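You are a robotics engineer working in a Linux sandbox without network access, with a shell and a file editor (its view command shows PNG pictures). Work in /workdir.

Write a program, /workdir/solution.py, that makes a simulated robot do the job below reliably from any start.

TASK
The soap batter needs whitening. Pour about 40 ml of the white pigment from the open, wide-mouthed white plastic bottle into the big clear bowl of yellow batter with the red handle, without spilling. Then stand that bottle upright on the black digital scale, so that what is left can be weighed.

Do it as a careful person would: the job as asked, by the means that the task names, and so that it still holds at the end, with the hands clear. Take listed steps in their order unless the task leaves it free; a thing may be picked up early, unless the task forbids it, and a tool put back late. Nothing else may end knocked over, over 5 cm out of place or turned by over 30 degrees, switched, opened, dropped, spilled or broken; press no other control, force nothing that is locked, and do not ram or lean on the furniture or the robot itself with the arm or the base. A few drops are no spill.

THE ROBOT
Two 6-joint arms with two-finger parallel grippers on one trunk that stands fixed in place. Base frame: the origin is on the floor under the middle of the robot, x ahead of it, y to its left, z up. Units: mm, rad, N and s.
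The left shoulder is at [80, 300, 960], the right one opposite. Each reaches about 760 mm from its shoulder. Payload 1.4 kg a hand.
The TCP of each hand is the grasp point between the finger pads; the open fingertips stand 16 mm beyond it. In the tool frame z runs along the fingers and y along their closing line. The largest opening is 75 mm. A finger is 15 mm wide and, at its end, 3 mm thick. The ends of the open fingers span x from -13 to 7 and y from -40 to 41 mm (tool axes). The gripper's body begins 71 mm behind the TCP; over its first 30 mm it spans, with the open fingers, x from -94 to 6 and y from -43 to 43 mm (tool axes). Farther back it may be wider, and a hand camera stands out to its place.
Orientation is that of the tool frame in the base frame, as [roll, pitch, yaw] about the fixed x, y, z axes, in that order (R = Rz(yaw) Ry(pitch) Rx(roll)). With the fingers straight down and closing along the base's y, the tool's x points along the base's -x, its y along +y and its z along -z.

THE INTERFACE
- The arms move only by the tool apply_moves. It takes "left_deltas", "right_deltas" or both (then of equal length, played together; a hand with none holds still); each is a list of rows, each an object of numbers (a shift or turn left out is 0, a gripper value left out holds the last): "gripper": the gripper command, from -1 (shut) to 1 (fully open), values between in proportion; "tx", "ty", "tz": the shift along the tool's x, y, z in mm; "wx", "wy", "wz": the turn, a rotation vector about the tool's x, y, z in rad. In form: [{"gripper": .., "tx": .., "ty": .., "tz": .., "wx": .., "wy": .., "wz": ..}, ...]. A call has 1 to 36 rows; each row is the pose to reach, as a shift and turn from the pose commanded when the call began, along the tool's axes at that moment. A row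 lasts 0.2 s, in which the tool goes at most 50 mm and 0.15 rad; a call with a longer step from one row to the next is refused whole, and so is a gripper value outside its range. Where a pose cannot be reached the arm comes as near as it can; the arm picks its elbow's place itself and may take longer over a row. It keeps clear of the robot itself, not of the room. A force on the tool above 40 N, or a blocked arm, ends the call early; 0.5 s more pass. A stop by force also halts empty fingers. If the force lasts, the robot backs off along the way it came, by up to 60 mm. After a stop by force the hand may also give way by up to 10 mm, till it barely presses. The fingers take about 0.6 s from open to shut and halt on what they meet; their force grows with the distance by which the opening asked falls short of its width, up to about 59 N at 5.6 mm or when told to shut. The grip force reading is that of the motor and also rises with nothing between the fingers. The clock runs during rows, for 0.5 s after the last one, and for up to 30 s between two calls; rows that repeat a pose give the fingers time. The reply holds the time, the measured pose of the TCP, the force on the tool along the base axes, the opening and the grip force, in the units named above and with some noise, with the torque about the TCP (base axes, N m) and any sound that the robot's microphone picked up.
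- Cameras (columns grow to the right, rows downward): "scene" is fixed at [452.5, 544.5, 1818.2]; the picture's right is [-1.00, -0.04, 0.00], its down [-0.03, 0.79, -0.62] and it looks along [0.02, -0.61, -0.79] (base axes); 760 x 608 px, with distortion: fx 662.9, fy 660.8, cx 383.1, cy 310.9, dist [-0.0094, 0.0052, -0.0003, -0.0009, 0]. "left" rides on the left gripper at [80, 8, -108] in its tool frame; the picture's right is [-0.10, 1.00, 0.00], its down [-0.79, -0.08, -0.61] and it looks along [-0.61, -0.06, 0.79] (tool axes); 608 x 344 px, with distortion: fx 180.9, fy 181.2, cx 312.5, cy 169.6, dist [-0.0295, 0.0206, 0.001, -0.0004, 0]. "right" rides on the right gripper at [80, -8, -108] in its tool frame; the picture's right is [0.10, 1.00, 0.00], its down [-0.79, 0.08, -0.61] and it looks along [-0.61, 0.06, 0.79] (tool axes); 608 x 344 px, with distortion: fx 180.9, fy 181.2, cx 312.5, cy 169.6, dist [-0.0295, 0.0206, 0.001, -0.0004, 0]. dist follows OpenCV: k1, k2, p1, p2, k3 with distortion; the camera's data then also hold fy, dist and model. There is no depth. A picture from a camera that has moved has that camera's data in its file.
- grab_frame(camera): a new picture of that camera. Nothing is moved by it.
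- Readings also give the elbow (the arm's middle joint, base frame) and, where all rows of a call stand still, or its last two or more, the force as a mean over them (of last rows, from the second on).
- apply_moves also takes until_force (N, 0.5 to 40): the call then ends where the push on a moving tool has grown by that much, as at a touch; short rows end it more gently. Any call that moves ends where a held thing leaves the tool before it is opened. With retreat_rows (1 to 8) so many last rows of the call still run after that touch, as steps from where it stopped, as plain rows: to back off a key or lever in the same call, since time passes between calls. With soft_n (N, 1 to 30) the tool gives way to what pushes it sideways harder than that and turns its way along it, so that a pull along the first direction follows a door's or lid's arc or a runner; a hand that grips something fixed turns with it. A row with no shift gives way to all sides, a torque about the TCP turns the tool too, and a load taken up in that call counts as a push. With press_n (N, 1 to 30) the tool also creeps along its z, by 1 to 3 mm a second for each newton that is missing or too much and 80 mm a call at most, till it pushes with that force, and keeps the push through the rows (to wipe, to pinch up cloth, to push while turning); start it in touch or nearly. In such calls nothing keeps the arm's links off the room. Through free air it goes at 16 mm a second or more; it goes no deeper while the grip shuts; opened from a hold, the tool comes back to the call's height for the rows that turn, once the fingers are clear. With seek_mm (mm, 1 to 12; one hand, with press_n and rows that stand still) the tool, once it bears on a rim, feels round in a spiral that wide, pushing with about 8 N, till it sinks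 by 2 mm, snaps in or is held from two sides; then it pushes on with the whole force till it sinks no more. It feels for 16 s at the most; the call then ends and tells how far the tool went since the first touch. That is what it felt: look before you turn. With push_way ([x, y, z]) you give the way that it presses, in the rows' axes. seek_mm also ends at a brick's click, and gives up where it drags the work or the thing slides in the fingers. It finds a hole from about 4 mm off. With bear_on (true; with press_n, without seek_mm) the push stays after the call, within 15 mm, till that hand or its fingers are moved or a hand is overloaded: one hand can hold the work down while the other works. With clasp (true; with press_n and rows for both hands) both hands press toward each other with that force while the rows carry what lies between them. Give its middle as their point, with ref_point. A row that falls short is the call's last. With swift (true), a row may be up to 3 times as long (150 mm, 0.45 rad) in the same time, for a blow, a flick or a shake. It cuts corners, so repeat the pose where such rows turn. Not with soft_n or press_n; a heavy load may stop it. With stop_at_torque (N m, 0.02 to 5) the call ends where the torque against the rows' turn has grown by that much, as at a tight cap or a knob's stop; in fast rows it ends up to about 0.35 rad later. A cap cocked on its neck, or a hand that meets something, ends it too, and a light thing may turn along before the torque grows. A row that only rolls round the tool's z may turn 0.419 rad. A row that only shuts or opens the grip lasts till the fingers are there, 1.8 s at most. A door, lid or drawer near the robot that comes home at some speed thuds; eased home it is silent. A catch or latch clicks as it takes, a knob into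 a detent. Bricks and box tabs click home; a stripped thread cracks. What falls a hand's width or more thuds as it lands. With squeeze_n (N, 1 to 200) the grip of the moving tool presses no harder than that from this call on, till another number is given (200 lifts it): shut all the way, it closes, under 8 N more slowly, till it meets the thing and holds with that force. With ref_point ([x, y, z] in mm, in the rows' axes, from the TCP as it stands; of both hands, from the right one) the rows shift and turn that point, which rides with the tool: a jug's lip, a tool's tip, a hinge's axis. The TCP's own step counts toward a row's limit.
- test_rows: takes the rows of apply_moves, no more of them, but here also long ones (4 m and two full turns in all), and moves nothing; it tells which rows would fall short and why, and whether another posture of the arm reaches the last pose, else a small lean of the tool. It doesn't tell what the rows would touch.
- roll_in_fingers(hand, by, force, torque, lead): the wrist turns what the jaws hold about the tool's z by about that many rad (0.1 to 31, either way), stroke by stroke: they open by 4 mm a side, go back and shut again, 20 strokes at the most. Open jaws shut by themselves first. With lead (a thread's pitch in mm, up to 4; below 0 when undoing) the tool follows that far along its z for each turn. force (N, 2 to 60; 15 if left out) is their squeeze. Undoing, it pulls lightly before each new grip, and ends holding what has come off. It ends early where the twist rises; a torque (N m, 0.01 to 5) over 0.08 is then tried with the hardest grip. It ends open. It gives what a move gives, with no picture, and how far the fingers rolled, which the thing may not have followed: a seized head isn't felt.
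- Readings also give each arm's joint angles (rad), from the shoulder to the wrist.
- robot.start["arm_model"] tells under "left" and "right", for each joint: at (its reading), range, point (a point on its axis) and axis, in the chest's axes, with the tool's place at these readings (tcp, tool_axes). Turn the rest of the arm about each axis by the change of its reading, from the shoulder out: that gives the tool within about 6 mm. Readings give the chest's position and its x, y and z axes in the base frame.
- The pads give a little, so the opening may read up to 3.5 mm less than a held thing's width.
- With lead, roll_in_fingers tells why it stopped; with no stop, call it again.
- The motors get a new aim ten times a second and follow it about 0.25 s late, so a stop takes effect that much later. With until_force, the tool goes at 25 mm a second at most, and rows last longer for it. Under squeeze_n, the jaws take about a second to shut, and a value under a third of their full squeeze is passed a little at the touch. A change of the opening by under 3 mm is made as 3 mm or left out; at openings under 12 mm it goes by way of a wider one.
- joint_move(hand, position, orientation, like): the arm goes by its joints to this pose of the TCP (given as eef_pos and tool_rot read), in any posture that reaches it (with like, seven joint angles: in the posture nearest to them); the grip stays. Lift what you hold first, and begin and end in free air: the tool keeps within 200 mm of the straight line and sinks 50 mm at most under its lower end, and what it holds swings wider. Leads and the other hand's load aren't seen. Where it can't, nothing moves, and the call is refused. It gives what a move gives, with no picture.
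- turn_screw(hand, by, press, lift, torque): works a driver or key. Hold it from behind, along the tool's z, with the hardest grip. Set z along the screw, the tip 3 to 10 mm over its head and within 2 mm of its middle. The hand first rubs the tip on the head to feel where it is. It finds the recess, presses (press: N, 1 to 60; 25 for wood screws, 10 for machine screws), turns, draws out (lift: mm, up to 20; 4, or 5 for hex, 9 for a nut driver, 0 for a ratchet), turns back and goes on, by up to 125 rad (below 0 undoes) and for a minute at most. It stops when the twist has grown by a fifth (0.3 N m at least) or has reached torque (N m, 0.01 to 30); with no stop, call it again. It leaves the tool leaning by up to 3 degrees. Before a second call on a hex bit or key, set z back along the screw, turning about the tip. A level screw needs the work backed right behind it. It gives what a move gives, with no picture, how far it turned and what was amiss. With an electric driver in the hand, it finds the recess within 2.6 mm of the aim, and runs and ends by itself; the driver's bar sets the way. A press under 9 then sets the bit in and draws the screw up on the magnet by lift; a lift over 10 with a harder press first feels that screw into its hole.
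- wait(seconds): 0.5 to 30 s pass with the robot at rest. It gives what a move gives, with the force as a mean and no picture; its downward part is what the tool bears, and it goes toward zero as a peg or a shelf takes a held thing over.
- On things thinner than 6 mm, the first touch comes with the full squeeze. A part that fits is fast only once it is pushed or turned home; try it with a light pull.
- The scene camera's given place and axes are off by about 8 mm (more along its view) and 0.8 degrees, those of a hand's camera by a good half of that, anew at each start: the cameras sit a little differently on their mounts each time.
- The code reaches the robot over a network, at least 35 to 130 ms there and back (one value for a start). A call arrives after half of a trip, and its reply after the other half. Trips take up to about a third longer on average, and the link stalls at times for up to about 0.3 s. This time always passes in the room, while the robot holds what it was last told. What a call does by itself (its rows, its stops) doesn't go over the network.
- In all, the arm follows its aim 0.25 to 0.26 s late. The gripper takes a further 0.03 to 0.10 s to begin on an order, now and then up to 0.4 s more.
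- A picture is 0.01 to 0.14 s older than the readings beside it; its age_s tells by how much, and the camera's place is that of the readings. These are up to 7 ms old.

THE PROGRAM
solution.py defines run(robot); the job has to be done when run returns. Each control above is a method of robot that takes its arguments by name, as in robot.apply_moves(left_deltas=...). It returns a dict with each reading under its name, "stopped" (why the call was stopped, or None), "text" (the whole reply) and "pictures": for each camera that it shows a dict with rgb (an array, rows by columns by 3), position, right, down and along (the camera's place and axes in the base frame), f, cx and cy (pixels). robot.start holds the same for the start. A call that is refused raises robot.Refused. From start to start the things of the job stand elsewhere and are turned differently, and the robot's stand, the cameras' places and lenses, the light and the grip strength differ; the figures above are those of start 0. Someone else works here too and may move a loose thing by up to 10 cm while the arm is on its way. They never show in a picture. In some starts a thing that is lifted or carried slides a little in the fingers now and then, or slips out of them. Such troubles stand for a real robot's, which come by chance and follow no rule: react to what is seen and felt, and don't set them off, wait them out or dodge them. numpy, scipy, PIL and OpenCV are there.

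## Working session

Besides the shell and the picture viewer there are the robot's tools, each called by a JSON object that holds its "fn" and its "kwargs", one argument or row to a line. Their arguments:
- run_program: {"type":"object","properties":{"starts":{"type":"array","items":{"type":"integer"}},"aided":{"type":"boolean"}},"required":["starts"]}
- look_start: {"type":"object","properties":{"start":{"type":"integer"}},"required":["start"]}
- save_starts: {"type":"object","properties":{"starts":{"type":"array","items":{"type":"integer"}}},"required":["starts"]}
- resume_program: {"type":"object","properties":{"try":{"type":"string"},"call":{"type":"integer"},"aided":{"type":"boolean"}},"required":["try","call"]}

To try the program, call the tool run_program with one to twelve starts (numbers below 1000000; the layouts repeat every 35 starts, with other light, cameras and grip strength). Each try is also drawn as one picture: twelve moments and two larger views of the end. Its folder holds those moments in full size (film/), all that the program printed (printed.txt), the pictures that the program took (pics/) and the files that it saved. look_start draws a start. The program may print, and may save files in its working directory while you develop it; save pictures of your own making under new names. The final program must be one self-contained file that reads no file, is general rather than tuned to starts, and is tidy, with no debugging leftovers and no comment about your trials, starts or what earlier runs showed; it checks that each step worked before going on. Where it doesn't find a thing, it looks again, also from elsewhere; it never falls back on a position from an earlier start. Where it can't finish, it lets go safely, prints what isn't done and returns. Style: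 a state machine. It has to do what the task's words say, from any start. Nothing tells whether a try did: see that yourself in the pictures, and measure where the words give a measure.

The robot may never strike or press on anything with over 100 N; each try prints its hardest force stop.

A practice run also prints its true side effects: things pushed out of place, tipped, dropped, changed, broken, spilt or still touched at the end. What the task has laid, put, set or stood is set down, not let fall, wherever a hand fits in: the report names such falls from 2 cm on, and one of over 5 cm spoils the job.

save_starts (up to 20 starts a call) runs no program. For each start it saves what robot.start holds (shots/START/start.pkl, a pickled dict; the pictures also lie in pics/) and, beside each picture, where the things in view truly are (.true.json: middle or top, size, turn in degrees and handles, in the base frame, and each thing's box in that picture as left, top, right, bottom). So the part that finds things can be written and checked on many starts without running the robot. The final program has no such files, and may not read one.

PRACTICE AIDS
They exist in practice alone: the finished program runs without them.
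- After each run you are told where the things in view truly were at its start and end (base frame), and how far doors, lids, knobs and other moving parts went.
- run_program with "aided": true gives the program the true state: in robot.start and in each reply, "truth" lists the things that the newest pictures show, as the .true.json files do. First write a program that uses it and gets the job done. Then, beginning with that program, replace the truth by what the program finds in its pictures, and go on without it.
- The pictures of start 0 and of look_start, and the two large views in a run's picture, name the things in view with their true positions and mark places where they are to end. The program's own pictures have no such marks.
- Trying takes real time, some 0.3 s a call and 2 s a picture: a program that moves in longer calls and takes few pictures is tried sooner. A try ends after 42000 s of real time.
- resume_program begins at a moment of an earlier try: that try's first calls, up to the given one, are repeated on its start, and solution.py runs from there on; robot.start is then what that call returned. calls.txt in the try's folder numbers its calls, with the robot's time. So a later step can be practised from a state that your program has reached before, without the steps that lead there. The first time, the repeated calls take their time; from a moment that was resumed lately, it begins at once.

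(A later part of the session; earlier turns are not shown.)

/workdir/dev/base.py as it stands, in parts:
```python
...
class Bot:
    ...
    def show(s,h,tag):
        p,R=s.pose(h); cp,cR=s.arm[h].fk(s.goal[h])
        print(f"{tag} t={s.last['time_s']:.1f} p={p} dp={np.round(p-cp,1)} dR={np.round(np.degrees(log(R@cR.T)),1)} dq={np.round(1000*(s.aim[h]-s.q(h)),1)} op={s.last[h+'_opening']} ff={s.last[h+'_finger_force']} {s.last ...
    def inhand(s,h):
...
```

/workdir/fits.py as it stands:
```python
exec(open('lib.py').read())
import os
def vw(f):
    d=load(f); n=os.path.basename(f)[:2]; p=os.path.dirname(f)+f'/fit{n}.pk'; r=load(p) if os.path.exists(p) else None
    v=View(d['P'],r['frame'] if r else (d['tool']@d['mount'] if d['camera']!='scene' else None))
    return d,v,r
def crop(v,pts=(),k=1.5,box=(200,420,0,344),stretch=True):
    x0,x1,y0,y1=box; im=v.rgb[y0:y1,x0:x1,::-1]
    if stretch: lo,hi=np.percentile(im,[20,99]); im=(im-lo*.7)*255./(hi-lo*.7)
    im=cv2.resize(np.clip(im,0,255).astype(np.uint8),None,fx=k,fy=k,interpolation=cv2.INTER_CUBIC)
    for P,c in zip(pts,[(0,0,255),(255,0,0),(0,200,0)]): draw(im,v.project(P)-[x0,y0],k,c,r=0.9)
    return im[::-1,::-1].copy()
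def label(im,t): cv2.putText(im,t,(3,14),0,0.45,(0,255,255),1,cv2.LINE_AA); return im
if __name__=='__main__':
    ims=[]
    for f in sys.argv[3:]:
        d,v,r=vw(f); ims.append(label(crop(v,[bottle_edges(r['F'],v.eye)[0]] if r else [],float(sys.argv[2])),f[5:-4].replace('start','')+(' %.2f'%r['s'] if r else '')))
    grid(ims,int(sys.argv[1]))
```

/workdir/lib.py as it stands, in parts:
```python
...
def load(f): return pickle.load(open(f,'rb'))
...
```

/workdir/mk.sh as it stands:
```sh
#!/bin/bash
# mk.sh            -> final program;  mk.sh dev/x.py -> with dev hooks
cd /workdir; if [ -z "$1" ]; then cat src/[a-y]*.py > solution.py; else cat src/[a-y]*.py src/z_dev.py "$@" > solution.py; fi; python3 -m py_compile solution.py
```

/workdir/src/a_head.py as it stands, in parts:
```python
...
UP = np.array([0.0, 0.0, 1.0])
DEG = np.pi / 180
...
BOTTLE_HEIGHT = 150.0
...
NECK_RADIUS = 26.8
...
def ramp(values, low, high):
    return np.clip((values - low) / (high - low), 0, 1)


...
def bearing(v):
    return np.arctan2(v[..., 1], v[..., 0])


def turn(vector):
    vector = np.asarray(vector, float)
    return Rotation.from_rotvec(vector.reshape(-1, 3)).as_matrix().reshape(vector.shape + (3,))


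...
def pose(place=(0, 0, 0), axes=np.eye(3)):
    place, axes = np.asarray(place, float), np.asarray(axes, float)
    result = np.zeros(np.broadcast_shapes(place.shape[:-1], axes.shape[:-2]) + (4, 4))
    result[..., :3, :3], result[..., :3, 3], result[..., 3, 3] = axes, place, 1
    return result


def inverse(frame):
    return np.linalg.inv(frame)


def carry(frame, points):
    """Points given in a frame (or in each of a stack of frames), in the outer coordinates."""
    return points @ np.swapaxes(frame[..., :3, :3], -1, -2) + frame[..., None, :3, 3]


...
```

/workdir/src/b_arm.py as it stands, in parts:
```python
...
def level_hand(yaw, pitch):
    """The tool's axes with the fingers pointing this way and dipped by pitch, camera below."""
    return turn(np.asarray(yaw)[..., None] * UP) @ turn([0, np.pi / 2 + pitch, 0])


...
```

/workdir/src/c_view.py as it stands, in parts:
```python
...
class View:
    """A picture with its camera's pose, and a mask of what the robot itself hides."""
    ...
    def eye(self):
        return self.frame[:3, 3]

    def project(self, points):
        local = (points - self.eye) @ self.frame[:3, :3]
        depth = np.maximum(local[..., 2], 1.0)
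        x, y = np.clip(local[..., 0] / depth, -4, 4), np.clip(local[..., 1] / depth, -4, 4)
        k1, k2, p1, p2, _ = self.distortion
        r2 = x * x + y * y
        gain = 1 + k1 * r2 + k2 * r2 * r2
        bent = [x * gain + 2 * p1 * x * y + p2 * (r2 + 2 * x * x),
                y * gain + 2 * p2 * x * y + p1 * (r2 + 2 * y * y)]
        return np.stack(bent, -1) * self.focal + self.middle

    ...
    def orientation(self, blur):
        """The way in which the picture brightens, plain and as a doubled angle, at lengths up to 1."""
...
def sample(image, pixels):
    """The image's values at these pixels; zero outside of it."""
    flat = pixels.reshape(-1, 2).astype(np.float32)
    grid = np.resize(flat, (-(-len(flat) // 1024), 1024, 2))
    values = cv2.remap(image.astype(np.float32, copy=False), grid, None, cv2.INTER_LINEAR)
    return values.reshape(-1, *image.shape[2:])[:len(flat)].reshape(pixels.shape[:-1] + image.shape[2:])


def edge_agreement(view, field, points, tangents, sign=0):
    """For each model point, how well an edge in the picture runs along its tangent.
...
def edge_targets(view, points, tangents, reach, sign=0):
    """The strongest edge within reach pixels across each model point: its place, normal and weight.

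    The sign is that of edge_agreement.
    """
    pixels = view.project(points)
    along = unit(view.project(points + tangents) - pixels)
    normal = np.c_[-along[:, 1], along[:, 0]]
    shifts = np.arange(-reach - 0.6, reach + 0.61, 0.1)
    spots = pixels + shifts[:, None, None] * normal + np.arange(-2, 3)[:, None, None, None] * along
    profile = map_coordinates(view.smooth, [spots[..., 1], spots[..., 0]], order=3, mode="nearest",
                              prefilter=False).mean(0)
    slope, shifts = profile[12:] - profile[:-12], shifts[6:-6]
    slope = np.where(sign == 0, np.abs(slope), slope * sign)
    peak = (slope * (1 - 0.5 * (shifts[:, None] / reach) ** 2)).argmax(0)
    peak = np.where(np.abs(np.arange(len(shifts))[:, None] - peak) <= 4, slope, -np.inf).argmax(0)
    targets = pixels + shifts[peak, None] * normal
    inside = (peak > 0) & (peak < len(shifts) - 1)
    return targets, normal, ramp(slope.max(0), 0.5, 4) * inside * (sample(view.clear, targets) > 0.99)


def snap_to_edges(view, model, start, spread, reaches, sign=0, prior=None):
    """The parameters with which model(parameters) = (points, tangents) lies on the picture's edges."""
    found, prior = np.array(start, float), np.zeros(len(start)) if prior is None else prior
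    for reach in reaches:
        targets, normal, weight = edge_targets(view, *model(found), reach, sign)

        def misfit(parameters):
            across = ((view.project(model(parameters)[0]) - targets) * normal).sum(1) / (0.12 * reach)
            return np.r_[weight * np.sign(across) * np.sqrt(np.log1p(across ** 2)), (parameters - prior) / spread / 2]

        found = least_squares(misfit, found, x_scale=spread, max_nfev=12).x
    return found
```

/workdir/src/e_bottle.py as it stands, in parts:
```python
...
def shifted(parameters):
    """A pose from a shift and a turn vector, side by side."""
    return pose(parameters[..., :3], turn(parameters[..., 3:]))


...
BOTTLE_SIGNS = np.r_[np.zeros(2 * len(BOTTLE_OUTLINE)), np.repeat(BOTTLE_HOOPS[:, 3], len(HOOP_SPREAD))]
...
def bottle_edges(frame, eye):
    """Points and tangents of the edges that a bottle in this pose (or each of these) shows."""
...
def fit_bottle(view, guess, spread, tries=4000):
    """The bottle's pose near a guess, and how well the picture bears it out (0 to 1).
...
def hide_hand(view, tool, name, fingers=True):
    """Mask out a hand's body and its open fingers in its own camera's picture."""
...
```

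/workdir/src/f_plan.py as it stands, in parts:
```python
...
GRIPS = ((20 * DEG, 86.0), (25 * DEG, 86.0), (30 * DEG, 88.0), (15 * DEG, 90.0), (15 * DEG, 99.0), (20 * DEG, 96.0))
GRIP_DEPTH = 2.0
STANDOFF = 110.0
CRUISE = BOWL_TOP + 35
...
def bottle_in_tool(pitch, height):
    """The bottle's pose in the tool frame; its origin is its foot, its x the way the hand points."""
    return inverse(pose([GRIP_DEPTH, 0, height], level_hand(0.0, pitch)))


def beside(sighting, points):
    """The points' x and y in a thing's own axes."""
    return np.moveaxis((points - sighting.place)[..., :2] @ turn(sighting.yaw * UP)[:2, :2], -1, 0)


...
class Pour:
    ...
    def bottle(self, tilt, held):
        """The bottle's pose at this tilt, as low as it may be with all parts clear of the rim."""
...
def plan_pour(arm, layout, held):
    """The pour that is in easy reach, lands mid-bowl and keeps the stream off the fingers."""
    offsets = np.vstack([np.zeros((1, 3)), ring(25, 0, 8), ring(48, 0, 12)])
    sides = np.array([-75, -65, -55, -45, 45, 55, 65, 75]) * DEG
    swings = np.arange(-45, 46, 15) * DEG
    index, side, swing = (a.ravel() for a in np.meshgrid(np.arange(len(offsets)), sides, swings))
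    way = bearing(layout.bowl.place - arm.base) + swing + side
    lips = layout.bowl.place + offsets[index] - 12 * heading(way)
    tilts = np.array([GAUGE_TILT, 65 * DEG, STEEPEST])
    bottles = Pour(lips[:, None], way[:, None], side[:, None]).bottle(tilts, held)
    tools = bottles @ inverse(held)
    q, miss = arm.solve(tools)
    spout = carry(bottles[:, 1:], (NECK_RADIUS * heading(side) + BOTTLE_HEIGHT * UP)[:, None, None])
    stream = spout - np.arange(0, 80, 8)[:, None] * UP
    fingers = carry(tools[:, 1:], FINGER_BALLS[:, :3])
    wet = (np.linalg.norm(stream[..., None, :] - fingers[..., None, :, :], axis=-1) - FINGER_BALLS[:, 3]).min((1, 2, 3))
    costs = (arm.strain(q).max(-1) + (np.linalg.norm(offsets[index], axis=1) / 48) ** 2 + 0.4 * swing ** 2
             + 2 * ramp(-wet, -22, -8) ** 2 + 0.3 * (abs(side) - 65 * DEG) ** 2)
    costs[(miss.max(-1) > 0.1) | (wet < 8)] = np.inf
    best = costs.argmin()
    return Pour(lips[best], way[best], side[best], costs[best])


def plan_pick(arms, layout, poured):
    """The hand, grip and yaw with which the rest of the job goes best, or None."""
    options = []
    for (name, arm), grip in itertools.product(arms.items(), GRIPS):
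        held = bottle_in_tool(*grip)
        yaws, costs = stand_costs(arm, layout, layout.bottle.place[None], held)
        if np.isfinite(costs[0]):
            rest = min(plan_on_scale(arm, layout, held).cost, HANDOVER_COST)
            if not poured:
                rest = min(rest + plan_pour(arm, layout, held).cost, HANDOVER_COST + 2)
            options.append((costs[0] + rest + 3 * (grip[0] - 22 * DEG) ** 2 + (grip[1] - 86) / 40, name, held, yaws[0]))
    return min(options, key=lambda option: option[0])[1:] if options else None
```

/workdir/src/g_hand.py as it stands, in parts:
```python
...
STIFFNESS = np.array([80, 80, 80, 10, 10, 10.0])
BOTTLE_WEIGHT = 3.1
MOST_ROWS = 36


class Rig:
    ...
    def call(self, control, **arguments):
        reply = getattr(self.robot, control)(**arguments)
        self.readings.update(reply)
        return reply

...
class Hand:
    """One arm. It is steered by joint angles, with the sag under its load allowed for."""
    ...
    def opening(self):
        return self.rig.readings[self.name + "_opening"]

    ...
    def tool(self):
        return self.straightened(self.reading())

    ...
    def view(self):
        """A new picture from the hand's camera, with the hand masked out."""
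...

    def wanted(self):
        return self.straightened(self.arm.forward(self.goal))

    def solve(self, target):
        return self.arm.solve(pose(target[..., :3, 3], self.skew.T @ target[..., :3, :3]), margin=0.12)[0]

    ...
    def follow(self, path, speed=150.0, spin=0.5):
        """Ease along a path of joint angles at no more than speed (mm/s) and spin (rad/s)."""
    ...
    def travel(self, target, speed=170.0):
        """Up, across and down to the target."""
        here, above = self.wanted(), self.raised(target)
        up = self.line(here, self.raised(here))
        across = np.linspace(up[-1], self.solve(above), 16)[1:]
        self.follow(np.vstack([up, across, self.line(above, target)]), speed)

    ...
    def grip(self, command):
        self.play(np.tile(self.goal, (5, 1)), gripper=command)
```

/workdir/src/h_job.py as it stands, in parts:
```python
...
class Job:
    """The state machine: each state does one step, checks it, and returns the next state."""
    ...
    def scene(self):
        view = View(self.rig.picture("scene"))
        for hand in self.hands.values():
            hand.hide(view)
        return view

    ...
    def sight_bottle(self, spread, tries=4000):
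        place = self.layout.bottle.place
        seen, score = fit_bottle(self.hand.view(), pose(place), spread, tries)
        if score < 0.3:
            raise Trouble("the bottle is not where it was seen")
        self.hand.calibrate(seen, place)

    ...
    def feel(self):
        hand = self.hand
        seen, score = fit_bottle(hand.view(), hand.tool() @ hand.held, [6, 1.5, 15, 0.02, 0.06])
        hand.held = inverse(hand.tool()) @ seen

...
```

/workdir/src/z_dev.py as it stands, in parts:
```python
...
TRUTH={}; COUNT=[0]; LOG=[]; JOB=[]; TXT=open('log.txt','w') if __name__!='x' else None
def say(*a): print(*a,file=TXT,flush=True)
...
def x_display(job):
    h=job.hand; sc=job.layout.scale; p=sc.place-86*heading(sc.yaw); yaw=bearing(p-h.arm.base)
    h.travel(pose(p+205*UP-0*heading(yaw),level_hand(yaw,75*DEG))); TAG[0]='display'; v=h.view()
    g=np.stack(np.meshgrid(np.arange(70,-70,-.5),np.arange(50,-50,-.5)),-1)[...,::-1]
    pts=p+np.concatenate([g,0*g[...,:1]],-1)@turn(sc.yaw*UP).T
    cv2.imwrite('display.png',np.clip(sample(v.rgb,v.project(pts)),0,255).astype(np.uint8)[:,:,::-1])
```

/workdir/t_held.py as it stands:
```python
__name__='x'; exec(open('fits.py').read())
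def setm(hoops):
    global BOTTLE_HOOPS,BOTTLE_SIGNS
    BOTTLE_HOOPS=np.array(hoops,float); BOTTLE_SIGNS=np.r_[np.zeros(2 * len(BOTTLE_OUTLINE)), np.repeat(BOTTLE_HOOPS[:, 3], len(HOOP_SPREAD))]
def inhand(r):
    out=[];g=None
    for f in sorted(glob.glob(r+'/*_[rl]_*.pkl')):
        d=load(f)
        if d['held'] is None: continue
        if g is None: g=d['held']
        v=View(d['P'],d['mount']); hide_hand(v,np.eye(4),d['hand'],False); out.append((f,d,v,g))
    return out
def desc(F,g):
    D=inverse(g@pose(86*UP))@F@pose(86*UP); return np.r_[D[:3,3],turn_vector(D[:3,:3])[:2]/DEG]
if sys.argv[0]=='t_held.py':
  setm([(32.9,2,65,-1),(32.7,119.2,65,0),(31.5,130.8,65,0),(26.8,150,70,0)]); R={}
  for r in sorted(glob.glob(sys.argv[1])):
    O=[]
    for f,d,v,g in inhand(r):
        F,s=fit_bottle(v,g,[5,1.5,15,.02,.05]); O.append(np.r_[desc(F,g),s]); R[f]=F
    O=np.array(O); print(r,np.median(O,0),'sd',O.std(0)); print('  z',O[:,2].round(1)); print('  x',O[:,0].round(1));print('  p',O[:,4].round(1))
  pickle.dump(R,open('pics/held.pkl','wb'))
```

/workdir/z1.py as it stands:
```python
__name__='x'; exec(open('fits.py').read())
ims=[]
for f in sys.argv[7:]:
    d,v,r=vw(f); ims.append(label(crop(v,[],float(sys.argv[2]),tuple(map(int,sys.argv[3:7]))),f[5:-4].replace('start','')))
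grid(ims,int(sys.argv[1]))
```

View /workdir/pics/m.png

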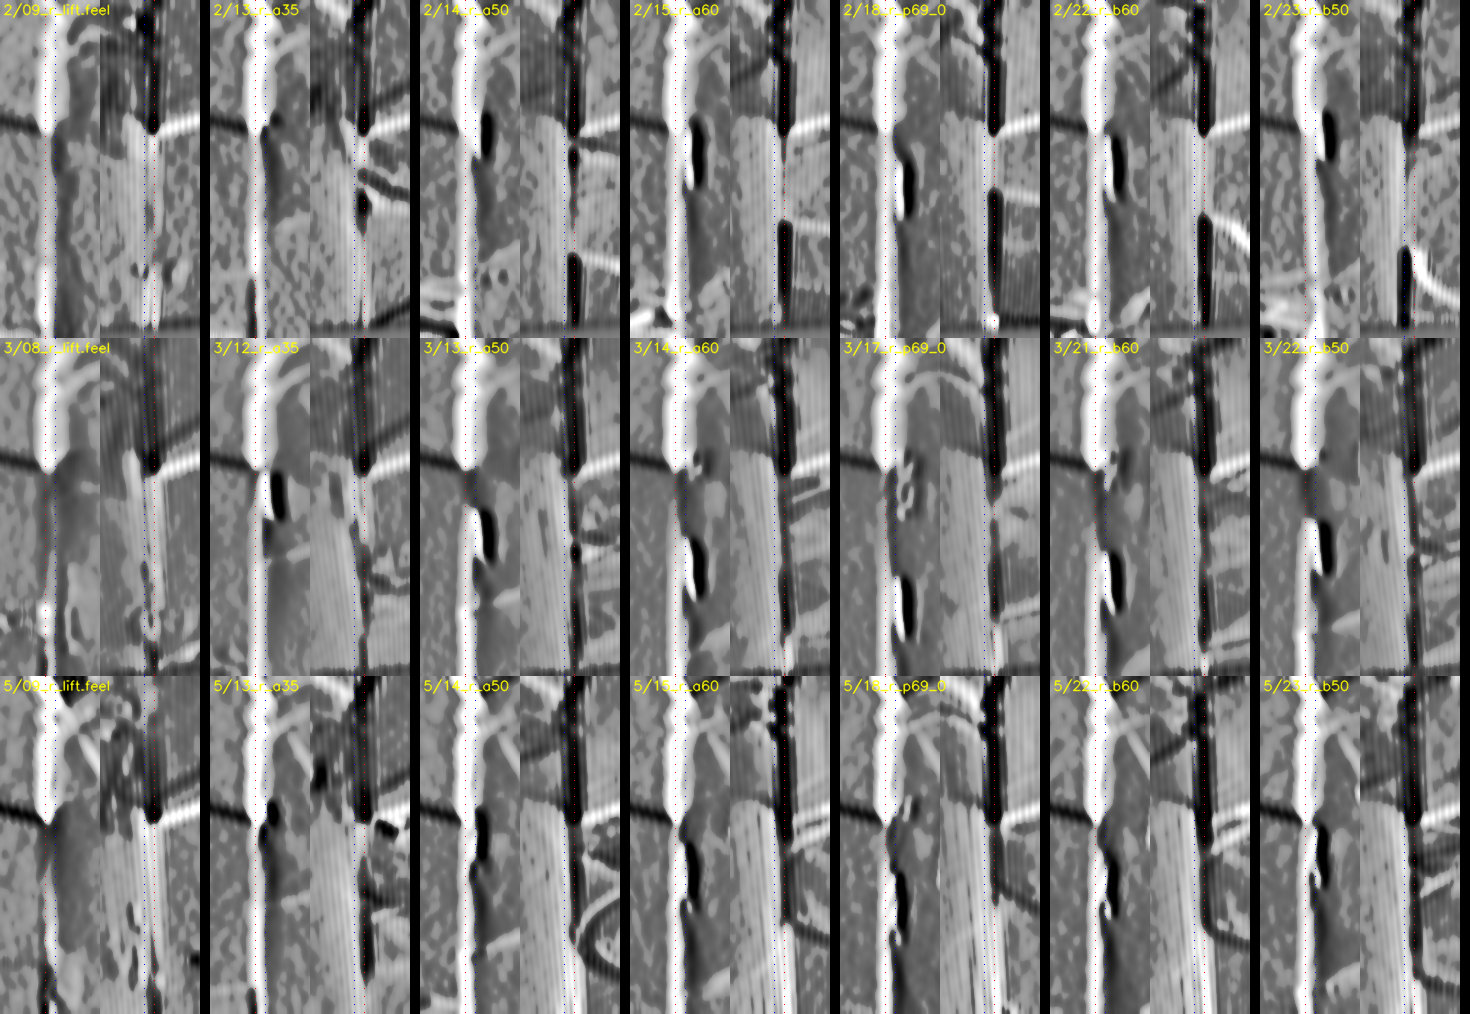

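```bash
cd /workdir; cat > t_close.py <<'E'
exec(open('t_held.py').read())
for r in sorted(glob.glob('runs/01[234]*')):
    fs=sorted(glob.glob(r+'/*_grasp*.pkl'))[:2]; g=load(fs[1])['held']; prev=sorted(glob.glob(r+'/*sight_bottle.pkl'))[-1]; print(r)
    for f in [prev]+fs:
        d=load(f); v=View(d['P'],d['mount']); hide_hand(v,np.eye(4),d['hand'],d['held'] is None)
        B=pose(d['layout']['bottle']['place'],turn(bearing(d['tool'][:3,2])*UP)); G=inverse(d['tool'])@B
        F,s=fit_bottle(v,G,[4,2,4,.02,.03]); print('   vs standing',desc(F,G),'vs plan',desc(F,g)[:3],'%.2f'%s,d['truth']['titanium dioxide bottle']['centre'])
E
python3 t_close.py
```

```text
runs/012_start1
   vs standing [-0.55  0.39 -0.11  0.26 -0.33] vs plan [ 29.56  -0.02 -15.37] 0.68 [550.0, -10.0, 975.0]
   vs standing [0.88 0.3  0.52 0.05 3.7 ] vs plan [1.58 1.29 2.93] 0.35 [550.0, -10.0, 975.0]
   vs standing [ 6.82  0.45 -6.05 -0.13 -1.76] vs plan [ 6.87  0.12 -4.5 ] 0.48 [550.0, -11.0, 975.0]
runs/013_start2
   vs standing [ 0.34  0.16  0.67  0.12 -0.38] vs plan [32.87  1.35 -8.3 ] 0.52 [470.0, 35.0, 975.0]
   vs standing [-0.63  1.83  0.3  -0.69  0.96] vs plan [0.14 2.19 0.34] 0.38 [470.0, 35.0, 975.0]
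   vs standing [ 4.82  1.12  4.49 -0.   -0.69] vs plan [5.1  0.66 3.73] 0.49 [471.0, 34.0, 975.0]
runs/013_start3
   vs standing [-0.76 -0.09 -0.09  0.03 -0.06] vs plan [32.21 -1.2  -8.69] 0.56 [689.0, -103.0, 975.0]
   vs standing [-1.22  0.6   0.94  0.36 -0.83] vs plan [-0.47 -0.83  0.01] 0.42 [689.0, -103.0, 975.0]
   vs standing [ 3.88  1.35  5.03  0.11 -0.96] vs plan [4.52 0.6  3.62] 0.55 [689.0, -102.0, 975.0]
runs/013_start4
   vs standing [ 0.43 -0.05  0.09  0.33 -0.95] vs plan [ 31.25  -0.96 -13.92] 0.70 [550.0, -60.0, 975.0]
   vs standing [-1.32  0.24 -0.37  0.72 -1.37] vs plan [-1.31 -0.63 -0.6 ] 0.29 [550.0, -60.0, 975.0]
   vs standing [ 5.64  1.35  4.05  0.5  -1.92] vs plan [5.12 0.77 3.2 ] 0.41 [550.0, -60.0, 975.0]
runs/013_start5
   vs standing [-0.8   0.89  0.05  0.07  0.21] vs plan [ 29.71   0.84 -12.29] 0.58 [600.0, -10.0, 975.0]
   vs standing [-0.45 -0.2   0.32 -0.1  -0.07] vs plan [ 0.89 -1.52  1.81] 0.39 [600.0, -10.0, 975.0]
   vs standing [ 5.71  1.03  4.14 -0.07 -0.52] vs plan [6.4  0.4  5.31] 0.48 [600.0, -9.0, 975.0]
runs/014_start1
   vs standing [-0.43  0.78  0.35  0.13 -0.22] vs plan [ 31.37   1.18 -11.  ] 0.67 [550.0, -10.0, 975.0]
   vs standing [ 0.33 -1.    0.43  0.04 -0.62] vs plan [ 0.36 -1.76  0.47] 0.41 [550.0, -10.0, 975.0]
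   vs standing [ 9.94  1.34 -3.83 -0.21  0.2 ] vs plan [ 9.56  1.11 -4.14] 0.49 [550.0, -9.0, 975.0]
runs/014_start4
   vs standing [-0.67  0.26 -0.08 -0.26  0.07] vs plan [ 30.29  -0.   -12.24] 0.62 [550.0, -60.0, 975.0]
   vs standing [-1.12  0.93 -0.18  0.54 -2.16] vs plan [-1.28  0.82 -0.  ] 0.37 [550.0, -60.0, 975.0]
   vs standing [ 6.59  1.02 -5.81 -0.03 -1.52] vs plan [ 5.47  1.01 -7.05] 0.44 [550.0, -60.0, 975.0]
```

```bash
cd /workdir; python3 z1.py 4 2.6 220 390 0 275 runs/013_start3/*_grasp.pkl runs/014_start1/*_grasp.pkl
```

```text
(no output)
```

View /workdir/pics/m.png

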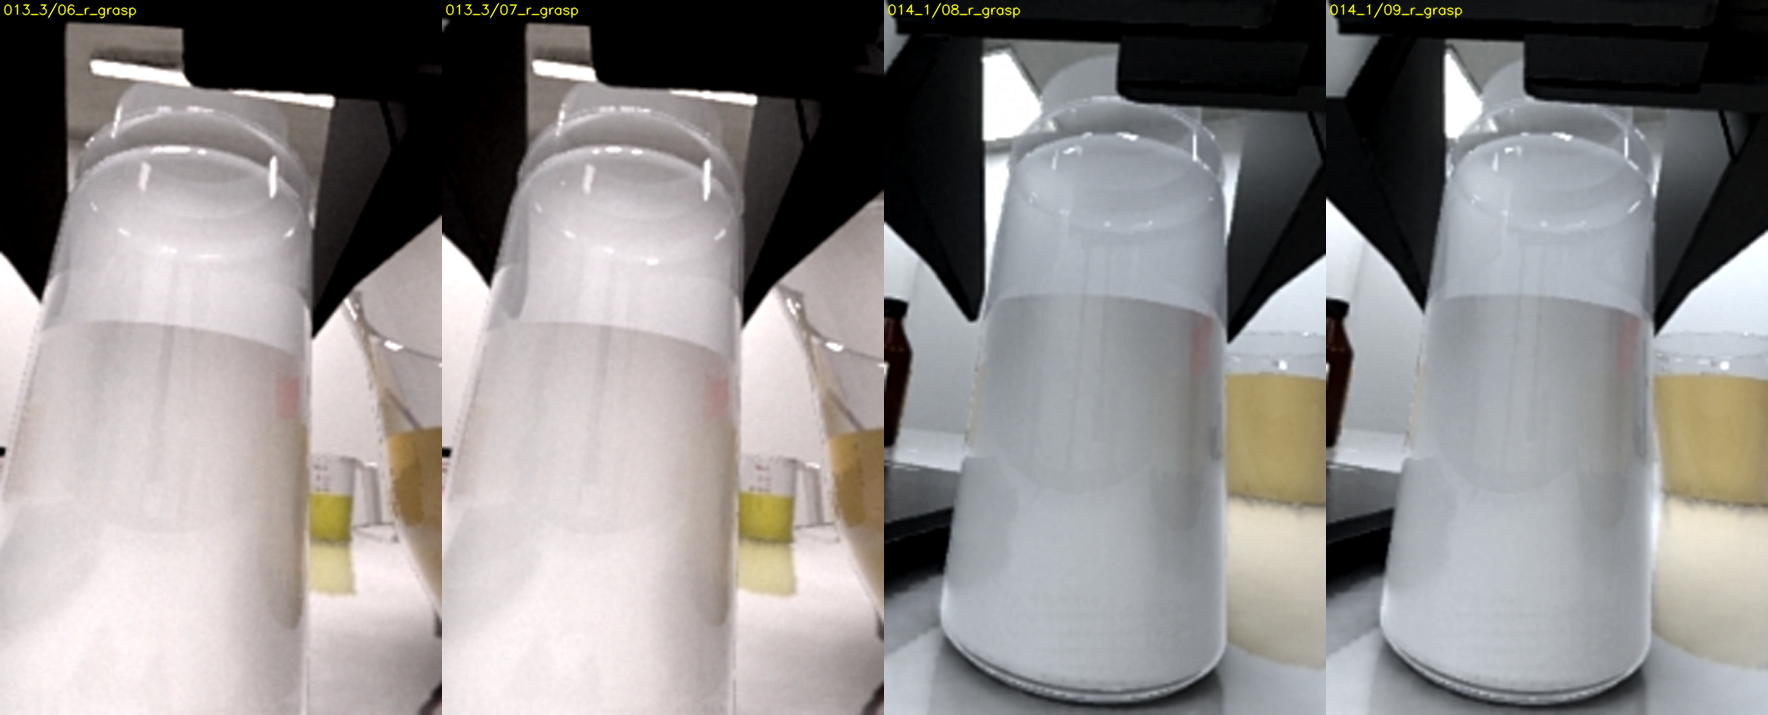

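```bash
cd /workdir; python3 - <<'E'
s=open('src/c_view.py').read()
old=s[s.index("    peak = (slope * (1 - 0.5"):s.index("def snap_to_edges")]
new='''    crest = (slope > np.roll(slope, 1, 0)) & (slope >= np.roll(slope, -1, 0))
    strength = np.log1p(np.maximum(slope, 0)) * crest * (np.abs(shifts[:, None]) < reach - 0.05)
    peak = (strength * (1 - 0.6 * (shifts[:, None] / reach) ** 2)).argmax(0)
    targets = pixels + shifts[peak, None] * normal
    return targets, normal, ramp(strength[peak, np.arange(len(peak))], 0.4, 1.6) * (sample(view.clear, targets) > 0.99)


'''
s=s.replace(old,new)
open('src/c_view.py','w').write(s)
E
cat > t_close.py <<'E'
exec(open('t_held.py').read())
for r in sorted(glob.glob('runs/01[234]*')):
    fs=sorted(glob.glob(r+'/*_grasp*.pkl'))[:2]; g=load(fs[1])['held']
    d=load(fs[0]); v=View(d['P'],d['mount']); hide_hand(v,np.eye(4),d['hand'],True)
    B=pose(d['layout']['bottle']['place'],turn(bearing(d['tool'][:3,2])*UP)); G=inverse(d['tool'])@B
    F,s=fit_bottle(v,G,[1,2,1,.02,.005]); W=d['tool']@F
    d=load(fs[1]); v=View(d['P'],d['mount']); hide_hand(v,np.eye(4),d['hand'],False); G=inverse(d['tool'])@W
    def fr(p): return G@pose(86*UP)@shifted(np.r_[p[:5],0])@pose(-86*UP)@np.diag([1+p[6],1+p[5],1,1])
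    best=None
    for y0 in (-2,-1,0,1,2):
        p=snap_to_edges(v,lambda p:bottle_edges(fr(p),v.eye),np.r_[0,y0,0,0,0,-.04,.02],np.array([.1,3,.5,.02,.002,.1,.1]),(4,3,2,1.5),BOTTLE_SIGNS)
        sc=edge_agreement(v,v.orientation(.5),*bottle_edges(fr(p),v.eye),BOTTLE_SIGNS).mean()
        if best is None or sc>best[0]: best=sc,p
    sc,p=best; L=d['last']; print(r,'%.2f'%sc,p[:3],p[3:5]/DEG,'dy,dx mm',p[5:]*68.8,'op',L[d['hand']+'_opening'],L[d['hand']+'_finger_force'],'open fit',desc(F,g),'%.2f'%s)
E
python3 t_close.py
```

```text
runs/012_start1 0.47 [ 0.   -0.26  0.82] [-1.04 -0.5 ] dy,dx mm [-2.89  1.26] op 63.7 48.1 open fit [0.46 1.28 1.54 0.25 0.66] 0.36
runs/013_start2 0.48 [ 0.03 -1.81 -0.25] [ 0.23 -0.16] dy,dx mm [-2.18  1.58] op 62.6 54.3 open fit [ 0.44  2.29  0.55 -0.7   0.61] 0.39
runs/013_start3 0.57 [ 0.02  0.   -1.19] [-0.46 -0.19] dy,dx mm [-3.21  4.89] op 63.6 59.3 open fit [-0.31 -0.83  0.05  0.55 -0.82] 0.42
runs/013_start4 0.41 [-0.    0.32  0.17] [-0.41 -0.02] dy,dx mm [-3.08  0.47] op 63.5 58.4 open fit [-0.03 -0.33 -0.16  0.29 -0.13] 0.26
runs/013_start5 0.47 [0.   0.84 0.11] [-0.09  0.12] dy,dx mm [-3.92  0.38] op 62.9 55.1 open fit [ 1.5  -1.17  1.95 -0.76  0.8 ] 0.36
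runs/014_start1 0.55 [0.12 1.38 0.08] [-0.36  0.41] dy,dx mm [-3.2  -0.16] op 62.6 49.8 open fit [ 0.49 -1.74  0.43  0.07 -0.35] 0.41
runs/014_start4 0.48 [ 0.12 -0.85 -0.11] [-0.35  0.3 ] dy,dx mm [-3.04 -0.68] op 64.3 55.6 open fit [-1.2   0.8   0.07  0.36 -1.69] 0.37
```

```bash
cd /workdir; python3 - <<'E'
s=open('src/c_view.py').read()
s=s.replace("local = (points - self.eye) @ self.frame[:3, :3]","local = (points - self.eye) @ inverse(self.frame[:3, :3]).T")
open('src/c_view.py','w').write(s)
s=open('src/g_hand.py').read()
s=s.replace('''    def wanted(self):''','''    def close_up(self):
        """A new picture of the bottle in the hand, stretched back to the width that the grip takes from it."""
        view = self.view()
        view.frame = self.tool() @ np.diag([1, 1 / SQUASH, 1, 1]) @ self.mount
        return view

    def wanted(self):''')
s=s.replace("BOTTLE_WEIGHT = 3.1\n","BOTTLE_WEIGHT = 3.1\nSQUASH = 0.955\n")
open('src/g_hand.py','w').write(s)
s=open('src/f_plan.py').read()
s=s.replace("GRIP_DEPTH = 2.0\n","")
s=s.replace('''    return inverse(pose([GRIP_DEPTH, 0, height], level_hand(0.0, pitch)))''','''    palm_to_lip = 60 / np.cos(pitch) - (BOTTLE_HEIGHT - height) * np.tan(pitch) - NECK_RADIUS
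    return inverse(pose([min(6, palm_to_lip - 6), 0, height], level_hand(0.0, pitch)))''')
s=s.replace("sides = np.array([-75, -65, -55, -45, 45, 55, 65, 75]) * DEG","sides = np.array([-65, -58, -50, -42, 42, 50, 58, 65]) * DEG")
s=s.replace("2 * ramp(-wet, -22, -8) ** 2 + 0.3 * (abs(side) - 65 * DEG) ** 2)","2 * ramp(-wet, -30, -12) ** 2 + 0.3 * (abs(side) - 55 * DEG) ** 2)")
s=s.replace("(wet < 8)","(wet < 12)")
s=s.replace("3 * (grip[0] - 22 * DEG) ** 2","12 * (grip[0] - 20 * DEG) ** 2")
open('src/f_plan.py','w').write(s)
s=open('src/h_job.py').read()
s=s.replace("fit_bottle(hand.view(), hand.tool() @ hand.held, [6, 1.5, 15, 0.02, 0.06])","fit_bottle(hand.close_up(), hand.tool() @ hand.held, [4, 1.0, 12, 0.01, 0.04])")
open('src/h_job.py','w').write(s)
E
grep -n "GRIP_DEPTH" -r src t_plan*.py; python3 - <<'E'
exec(open('/workdir/lib.py').read())
for g in GRIPS: print(bottle_in_tool(*g)[:3,3], carry(bottle_in_tool(*g),g[1]*UP[None]))
E
cat t_plan.py
```

```text
[82.87  0.   23.78] [[ 2.05  0.   -5.64]]
[79.45  0.   33.12] [[ 1.5   0.   -3.23]]
[76.55  0.   43.41] [[ 0.34  0.   -0.59]]
[88.49  0.   17.5 ] [[ 1.55  0.   -5.8 ]]
[97.18  0.   19.83] [[ 1.55  0.   -5.8 ]]
[92.26  0.   27.2 ] [[ 2.05  0.   -5.64]]
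exec(open('lib.py').read())
def sim(arms,L):
    out=[];poured=False;origin=L.bottle.place.copy()
    for k in range(4):
        p=plan_pick(arms,L,poured)
        if p is None: return out+['NOPICK']
        n,held,yaw=p; a=arms[n]; o=arms['left' if n=='right' else 'right']
        pitch=np.arcsin(-inverse(held)[2,2])/DEG
        out.append(f"{n[0].upper()}{pitch:.0f} sw{(yaw-bearing(L.bottle.place-a.base))/DEG:.0f} c{stand_costs(a,L,L.bottle.place[None],held)[1][0]:.1f}")
        if not poured:
            P=plan_pour(a,L,held)
            if P.cost<HANDOVER_COST: poured=True; out.append(f"pour(s{P.side/DEG:.0f} sw{(P.way-P.side-bearing(L.bowl.place-a.base))/DEG:.0f} off{np.linalg.norm(P.lip+12*heading(P.way)-L.bowl.place):.0f} c{P.cost:.1f})")
        if poured:
            S=plan_on_scale(a,L,held)
            if S.cost<HANDOVER_COST: return out+[f"scale(off{np.linalg.norm(S.place-L.pan()):.0f} c{S.cost:.1f})"]
        H=plan_handover(a,o,L,held,origin)
        if not np.isfinite(H.cost): return out+['NOHANDOVER']
        out.append(f"relay({H.place[:2]} c{H.cost:.1f})"); L.bottle=Sighting(H.place,0,1)
    return out+['LOOP']
if __name__=='__main__':
  for i,s,T in shots():
    if i>=20: break
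    arms={h:Kinematics(s['arm_model'][h],np.array(s['chest position'])) for h in HANDS}
    L=Layout(Sighting(*T['bowl'],1),Sighting(*T['scale'],1),Sighting(T['bottle'][0],0,1)); t0=time.time()
    print(i,*sim(arms,L),'%.1fs'%(time.time()-t0))
```

```bash
cd /workdir; cat > dev/x4.py <<'E'
def bottle_in_tool(pitch,height): return inverse(pose([DEPTH,0,height],level_hand(0.0,pitch)))
GRIPS=((20*DEG,86.),)
def run(robot):
    job=Job(robot); state=job.survey
    try:
        while state: state=state()
    except Trouble as t: print(t)
E
(echo "DEPTH=2.0"; cat dev/x4.py) > dev/x4a.py; ./mk.sh dev/x4a.py
```

```text
(no output)
```

{"fn": "run_program", "kwargs": {
  "starts": [4,1],
  "aided": true
}}

```text
start 4: the program ran to its end; ended at 47 s after 29 calls; force stops 0; side effects: none; picture: runs/015_start4/film.png
truly, at the start (base frame, mm): titanium dioxide bottle middle [550.0, -60.0, 975.0], turned -90.0 degrees; batter bowl middle [602.0, -313.0, 965.0], turned 108.0 degrees; digital scale pan top [568.0, 80.0, 918.0], turned -90.0 degrees; digital scale tare button middle [464.0, 25.0, 919.0], slid to -0.0 (shut 0.0, open 2.0); nozzle cap middle [550.0, -550.0, 926.0], turned -90.0 degrees; digital scale middle [550.0, 80.0, 909.0], turned -90.0 degrees
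truly, at the end (base frame, mm): titanium dioxide bottle middle [577.0, 73.0, 993.0], turned -33.0 degrees; batter bowl middle [602.0, -313.0, 965.0], turned 108.0 degrees; digital scale tare button middle [464.0, 25.0, 919.0], slid to -0.0 (shut 0.0, open 2.0); digital scale middle [550.0, 80.0, 909.0], turned -90.0 degrees; large measuring jug middle [901.0, -109.0, 967.0], turned -66.0 degrees
truly, parts that move: digital scale tare button slides from 0 (shut) to 2 (open) mm: -0 at the start, -0 to -0 on the way, -0 at the end

start 1: the program ran to its end; ended at 51 s after 36 calls; force stops 0; side effects: none; picture: runs/015_start1/film.png
truly, at the start (base frame, mm): titanium dioxide bottle middle [550.0, -10.0, 975.0], turned -90.0 degrees; batter bowl middle [535.0, -229.0, 965.0], turned 158.0 degrees; digital scale pan top [568.0, 130.0, 918.0], turned -90.0 degrees; digital scale tare button middle [464.0, 75.0, 919.0], slid to -0.0 (shut 0.0, open 2.0); digital scale middle [550.0, 130.0, 909.0], turned -90.0 degrees; nozzle cap middle [550.0, -500.0, 926.0], turned -90.0 degrees
truly, at the end (base frame, mm): titanium dioxide bottle middle [563.0, 126.0, 993.0], turned -44.0 degrees; batter bowl middle [535.0, -229.0, 965.0], turned 158.0 degrees; digital scale pan top [568.0, 130.0, 918.0], turned -90.0 degrees; digital scale tare button middle [464.0, 75.0, 919.0], slid to -0.0 (shut 0.0, open 2.0); digital scale middle [550.0, 130.0, 909.0], turned -90.0 degrees; large measuring jug middle [901.0, -59.0, 967.0], turned -66.0 degrees
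truly, parts that move: digital scale tare button slides from 0 (shut) to 2 (open) mm: -0 at the start, -0 to -0 on the way, -0 at the end
```

```bash
cd /workdir; grep -h "feel\|true mid" runs/015_start{4,1}/log.txt
```

```text
   true mid in tool 7 [ 6.5  4.8 16.2] model [11.   0.   1.9] tilt 0
   true mid in tool 8 [ 8.2  4.6 17.8] model [11.   0.   1.9] tilt 0
   fit 8 lift.feel 0.39 [0.7 0.1 0.4] [-0.5  1.2  0. ]
   true mid in tool 9 [ 15.1 -10.1  10.9] model [10.4  0.2  2.4] tilt 5
   fit 9 place.feel 0.35 [-4.5  0.4 -3.3] [ 0.4 -5.1 -0. ]
   true mid in tool 10 [10.9 11.9  0.7] model [11.   0.   1.9] tilt 0
   true mid in tool 11 [11.8 11.8  1.1] model [11.   0.   1.9] tilt 1
   fit 11 lift.feel 0.45 [1.5 0.2 1. ] [-0.1 -0.   0. ]
   true mid in tool 12 [14.   9.3  7.9] model [9.6 0.3 2.9] tilt 1
   fit 12 place.feel 0.47 [ 3.2 -0.9 -4.4] [-0.5 -2.3 -0. ]
```

```bash
cd /workdir; python3 - <<'E'
s=open('src/f_plan.py').read()
a=s.index("    palm_to_lip"); b=s.index("def beside")
s=s[:a]+"    return inverse(pose([GRIP_DEPTH, 0, height], level_hand(0.0, pitch)))\n\n\n"+s[b:]
s=s.replace("STANDOFF = 110.0","GRIP_DEPTH = 1.0\nSTANDOFF = 110.0")
open('src/f_plan.py','w').write(s)
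E
python3 t_plan.py
cat > dev/x3.py <<'E'
def x_pour(job):
    h=job.hand; job.scene(); P=plan_pour(h.arm,job.layout,h.held); say('pour',P.lip-job.layout.bowl.place,P.side/DEG,P.cost)
    def at(t): return P.bottle(t*DEG,h.held)@inverse(h.held)
    def go(a,b,spin): h.follow(np.array([h.solve(at(t)) for t in np.linspace(a,b,8)[1:]]),100,spin)
    h.travel(at(20),120); last=20
    for t in (35,45,55,60):
        go(last,t,0.3); last=t; h.rig.call('wait',seconds=1.0); TAG[0]=f'a{t}'; job.feel()
    TAG[0]='s60'; job.scene()
    for t in (67,70,73,76):
        go(last,t,0.1); last=t
        for k in range(1 if t==67 else 4):
            TAG[0]=f'p{t}_{k}'; h.view(); h.rig.call('wait',seconds=.8)
    if EMPTY:
        for t in (80,85,90,96,102): go(last,t,0.05); last=t; h.rig.call('wait',seconds=4)
        h.rig.call('wait',seconds=15)
    for t in (60,55,45,35):
        go(last,t,0.3); last=t; h.rig.call('wait',seconds=1.0); TAG[0]=f'b{t}'; job.feel()
    go(last,0,0.3); job.feel()
def run(robot):
    global EMPTY
    job=Job(robot); state=job.survey; EMPTY=TRUTH['titanium dioxide bottle']['centre'][:2]==[600,-10]
    try:
        while state:
            if state==job.place: x_pour(job)
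            state=state()
        x_display(job)
    except Trouble as t: print(t)
E
./mk.sh dev/x3.py
```

```text
0 L15 sw20 c0.9 pour(s65 sw0 off48 c1.7) scale(off0 c0.4) 0.4s
1 R25 sw-25 c0.1 pour(s50 sw15 off0 c0.1) scale(off0 c0.1) 0.4s
2 R20 sw0 c0.0 pour(s-58 sw-15 off0 c0.1) scale(off10 c0.5) 0.4s
3 R15 sw-45 c3.3 pour(s-65 sw0 off48 c1.5) scale(off0 c0.3) 0.2s
4 R20 sw0 c0.0 pour(s58 sw15 off0 c0.2) scale(off0 c0.0) 0.4s
5 R15 sw-5 c0.2 pour(s65 sw-0 off0 c0.3) scale(off10 c0.7) 0.4s
6 R15 sw-5 c0.3 pour(s65 sw0 off0 c0.2) relay([520.  80.] c0.2) L25 sw0 c0.0 scale(off0 c0.0) 0.7s
7 R15 sw-10 c2.4 pour(s-58 sw-0 off0 c0.0) scale(off20 c1.9) 0.2s
8 R20 sw0 c0.0 pour(s-58 sw-15 off0 c0.2) scale(off0 c0.0) 0.4s
9 R15 sw0 c0.2 pour(s-65 sw-0 off48 c1.7) scale(off20 c1.9) 0.4s
10 R20 sw-45 c1.3 pour(s-50 sw-15 off0 c0.0) scale(off0 c0.0) 0.4s
11 R25 sw0 c0.0 pour(s50 sw15 off0 c0.1) scale(off0 c0.0) 0.4s
12 R15 sw-5 c0.2 pour(s-65 sw-0 off0 c0.2) scale(off10 c0.7) 0.4s
13 R20 sw0 c0.0 pour(s-58 sw-15 off0 c0.2) scale(off0 c0.0) 0.4s
14 R20 sw0 c0.0 pour(s65 sw15 off25 c1.1) scale(off0 c0.1) 0.4s
15 R15 sw0 c0.2 pour(s65 sw0 off0 c0.3) scale(off10 c0.7) 0.4s
16 R15 sw0 c0.2 pour(s-58 sw-15 off0 c0.1) scale(off20 c1.6) 0.4s
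17 R15 sw0 c0.2 pour(s-58 sw-15 off0 c0.1) scale(off10 c0.4) 0.4s
18 R15 sw0 c0.2 pour(s-65 sw-0 off25 c0.6) scale(off20 c1.6) 0.4s
19 R20 sw-25 c0.1 pour(s-58 sw-15 off0 c0.4) scale(off0 c0.0) 0.4s
```

{"fn": "run_program", "kwargs": {
  "starts": [5,6,7,8,9,10],
  "aided": true
}}

```text
start 5: the program ran to its end; ended at 176 s after 107 calls; force stops 0; side effects: none; picture: runs/016_start5/film.png
truly, at the start (base frame, mm): titanium dioxide bottle middle [600.0, -10.0, 975.0], turned -90.0 degrees; batter bowl middle [637.0, -221.0, 965.0], turned 0.0 degrees; digital scale pan top [618.0, 130.0, 918.0], turned -90.0 degrees; digital scale tare button middle [514.0, 75.0, 919.0], slid to -0.0 (shut 0.0, open 2.0); digital scale middle [600.0, 130.0, 909.0], turned -90.0 degrees; nozzle cap middle [600.0, -500.0, 926.0], turned -90.0 degrees
truly, at the end (base frame, mm): titanium dioxide bottle middle [635.0, 140.0, 993.0], turned -64.0 degrees; batter bowl middle [637.0, -221.0, 965.0], turned 0.0 degrees; digital scale pan top [618.0, 130.0, 918.0], turned -90.0 degrees; digital scale tare button middle [514.0, 75.0, 919.0], slid to -0.0 (shut 0.0, open 2.0); digital scale middle [600.0, 130.0, 909.0], turned -90.0 degrees
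truly, parts that move: digital scale tare button slides from 0 (shut) to 2 (open) mm: -0 at the start, -0 to -0 on the way, -0 at the end

start 6: the program ran to its end; ended at 125 s after 98 calls; force stops 0; side effects: none; picture: runs/016_start6/film.png
truly, at the start (base frame, mm): titanium dioxide bottle middle [600.0, 140.0, 975.0], turned -90.0 degrees; batter bowl middle [627.0, -112.0, 965.0], turned 166.0 degrees; digital scale pan top [618.0, 280.0, 918.0], turned -90.0 degrees; digital scale middle [600.0, 280.0, 909.0], turned -90.0 degrees; nozzle cap middle [600.0, -350.0, 926.0], turned -90.0 degrees
truly, at the end (base frame, mm): titanium dioxide bottle middle [465.0, 90.0, 975.0], turned -107.0 degrees; batter bowl middle [627.0, -112.0, 965.0], turned 166.0 degrees; digital scale pan top [618.0, 280.0, 918.0], turned -90.0 degrees; digital scale tare button middle [514.0, 225.0, 919.0], slid to -0.0 (shut 0.0, open 2.0); digital scale middle [600.0, 280.0, 909.0], turned -90.0 degrees
truly, parts that move: digital scale tare button slides from 0 (shut) to 2 (open) mm: -0 at the start, -0 to -0 on the way, -0 at the end

start 7: the program ran to its end; ended at 118 s after 93 calls; force stops 0; side effects: none; picture: runs/016_start7/film.png
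truly, at the start (base frame, mm): titanium dioxide bottle middle [707.0, 19.0, 975.0], turned -129.0 degrees; batter bowl middle [616.0, -209.0, 965.0], turned -162.0 degrees; digital scale pan top [618.0, 180.0, 918.0], turned -90.0 degrees; digital scale tare button middle [514.0, 125.0, 919.0], slid to -0.0 (shut 0.0, open 2.0); digital scale middle [600.0, 180.0, 909.0], turned -90.0 degrees; nozzle cap middle [600.0, -450.0, 926.0], turned -90.0 degrees
truly, at the end (base frame, mm): titanium dioxide bottle middle [627.0, 179.0, 993.0], turned -121.0 degrees; batter bowl middle [616.0, -209.0, 965.0], turned -163.0 degrees; digital scale pan top [618.0, 180.0, 918.0], turned -90.0 degrees; digital scale tare button middle [514.0, 125.0, 919.0], slid to -0.0 (shut 0.0, open 2.0); digital scale middle [600.0, 180.0, 909.0], turned -90.0 degrees; nozzle cap middle [600.0, -450.0, 926.0], turned -90.0 degrees
truly, parts that move: digital scale tare button slides from 0 (shut) to 2 (open) mm: -0 at the start, -0 to -0 on the way, -0 at the end

start 8: the program ran to its end; ended at 121 s after 96 calls; force stops 0; side effects: none; picture: runs/016_start8/film.png
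truly, at the start (base frame, mm): titanium dioxide bottle middle [550.0, -60.0, 975.0], turned -90.0 degrees; batter bowl middle [616.0, -313.0, 965.0], turned -179.0 degrees; digital scale pan top [568.0, 80.0, 918.0], turned -90.0 degrees; digital scale tare button middle [464.0, 25.0, 919.0], slid to -0.0 (shut 0.0, open 2.0); nozzle cap middle [550.0, -550.0, 926.0], turned -90.0 degrees; digital scale middle [550.0, 80.0, 909.0], turned -90.0 degrees
truly, at the end (base frame, mm): titanium dioxide bottle middle [587.0, 76.0, 993.0], turned -74.0 degrees; batter bowl middle [616.0, -313.0, 965.0], turned -179.0 degrees; digital scale pan top [568.0, 80.0, 918.0], turned -90.0 degrees; digital scale tare button middle [464.0, 25.0, 919.0], slid to -0.0 (shut 0.0, open 2.0); digital scale middle [550.0, 80.0, 909.0], turned -90.0 degrees
truly, parts that move: digital scale tare button slides from 0 (shut) to 2 (open) mm: -0 at the start, -0 to -0 on the way, -0 at the end

start 9: the program ran to its end; ended at 116 s after 91 calls; force stops 0; side effects: none; picture: runs/016_start9/film.png
truly, at the start (base frame, mm): titanium dioxide bottle middle [600.0, 40.0, 975.0], turned -90.0 degrees; batter bowl middle [710.0, -183.0, 965.0], turned 95.0 degrees; digital scale pan top [618.0, 180.0, 918.0], turned -90.0 degrees; digital scale tare button middle [514.0, 125.0, 919.0], slid to -0.0 (shut 0.0, open 2.0); digital scale middle [600.0, 180.0, 909.0], turned -90.0 degrees; nozzle cap middle [600.0, -450.0, 926.0], turned -90.0 degrees
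truly, at the end (base frame, mm): titanium dioxide bottle middle [601.0, 154.0, 993.0], turned -77.0 degrees; batter bowl middle [710.0, -183.0, 965.0], turned 95.0 degrees; digital scale tare button middle [514.0, 125.0, 919.0], slid to -0.0 (shut 0.0, open 2.0); digital scale middle [600.0, 180.0, 909.0], turned -90.0 degrees
truly, parts that move: digital scale tare button slides from 0 (shut) to 2 (open) mm: -0 at the start, -0 to -0 on the way, -0 at the end

start 10: the program ran to its end; ended at 124 s after 103 calls; force stops 0; side effects: none; picture: runs/016_start10/film.png
truly, at the start (base frame, mm): titanium dioxide bottle middle [550.0, -10.0, 975.0], turned -90.0 degrees; batter bowl middle [529.0, -200.0, 965.0], turned -176.0 degrees; digital scale pan top [568.0, 130.0, 918.0], turned -90.0 degrees; digital scale tare button middle [464.0, 75.0, 919.0], slid to -0.0 (shut 0.0, open 2.0); digital scale middle [550.0, 130.0, 909.0], turned -90.0 degrees; nozzle cap middle [550.0, -500.0, 926.0], turned -90.0 degrees
truly, at the end (base frame, mm): titanium dioxide bottle middle [576.0, 130.0, 993.0], turned -35.0 degrees; batter bowl middle [529.0, -200.0, 965.0], turned -176.0 degrees; digital scale pan top [568.0, 130.0, 918.0], turned -90.0 degrees; digital scale tare button middle [464.0, 75.0, 919.0], slid to -0.0 (shut 0.0, open 2.0); digital scale middle [550.0, 130.0, 909.0], turned -90.0 degrees
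truly, parts that move: digital scale tare button slides from 0 (shut) to 2 (open) mm: -0 at the start, -0 to -0 on the way, -0 at the end
```

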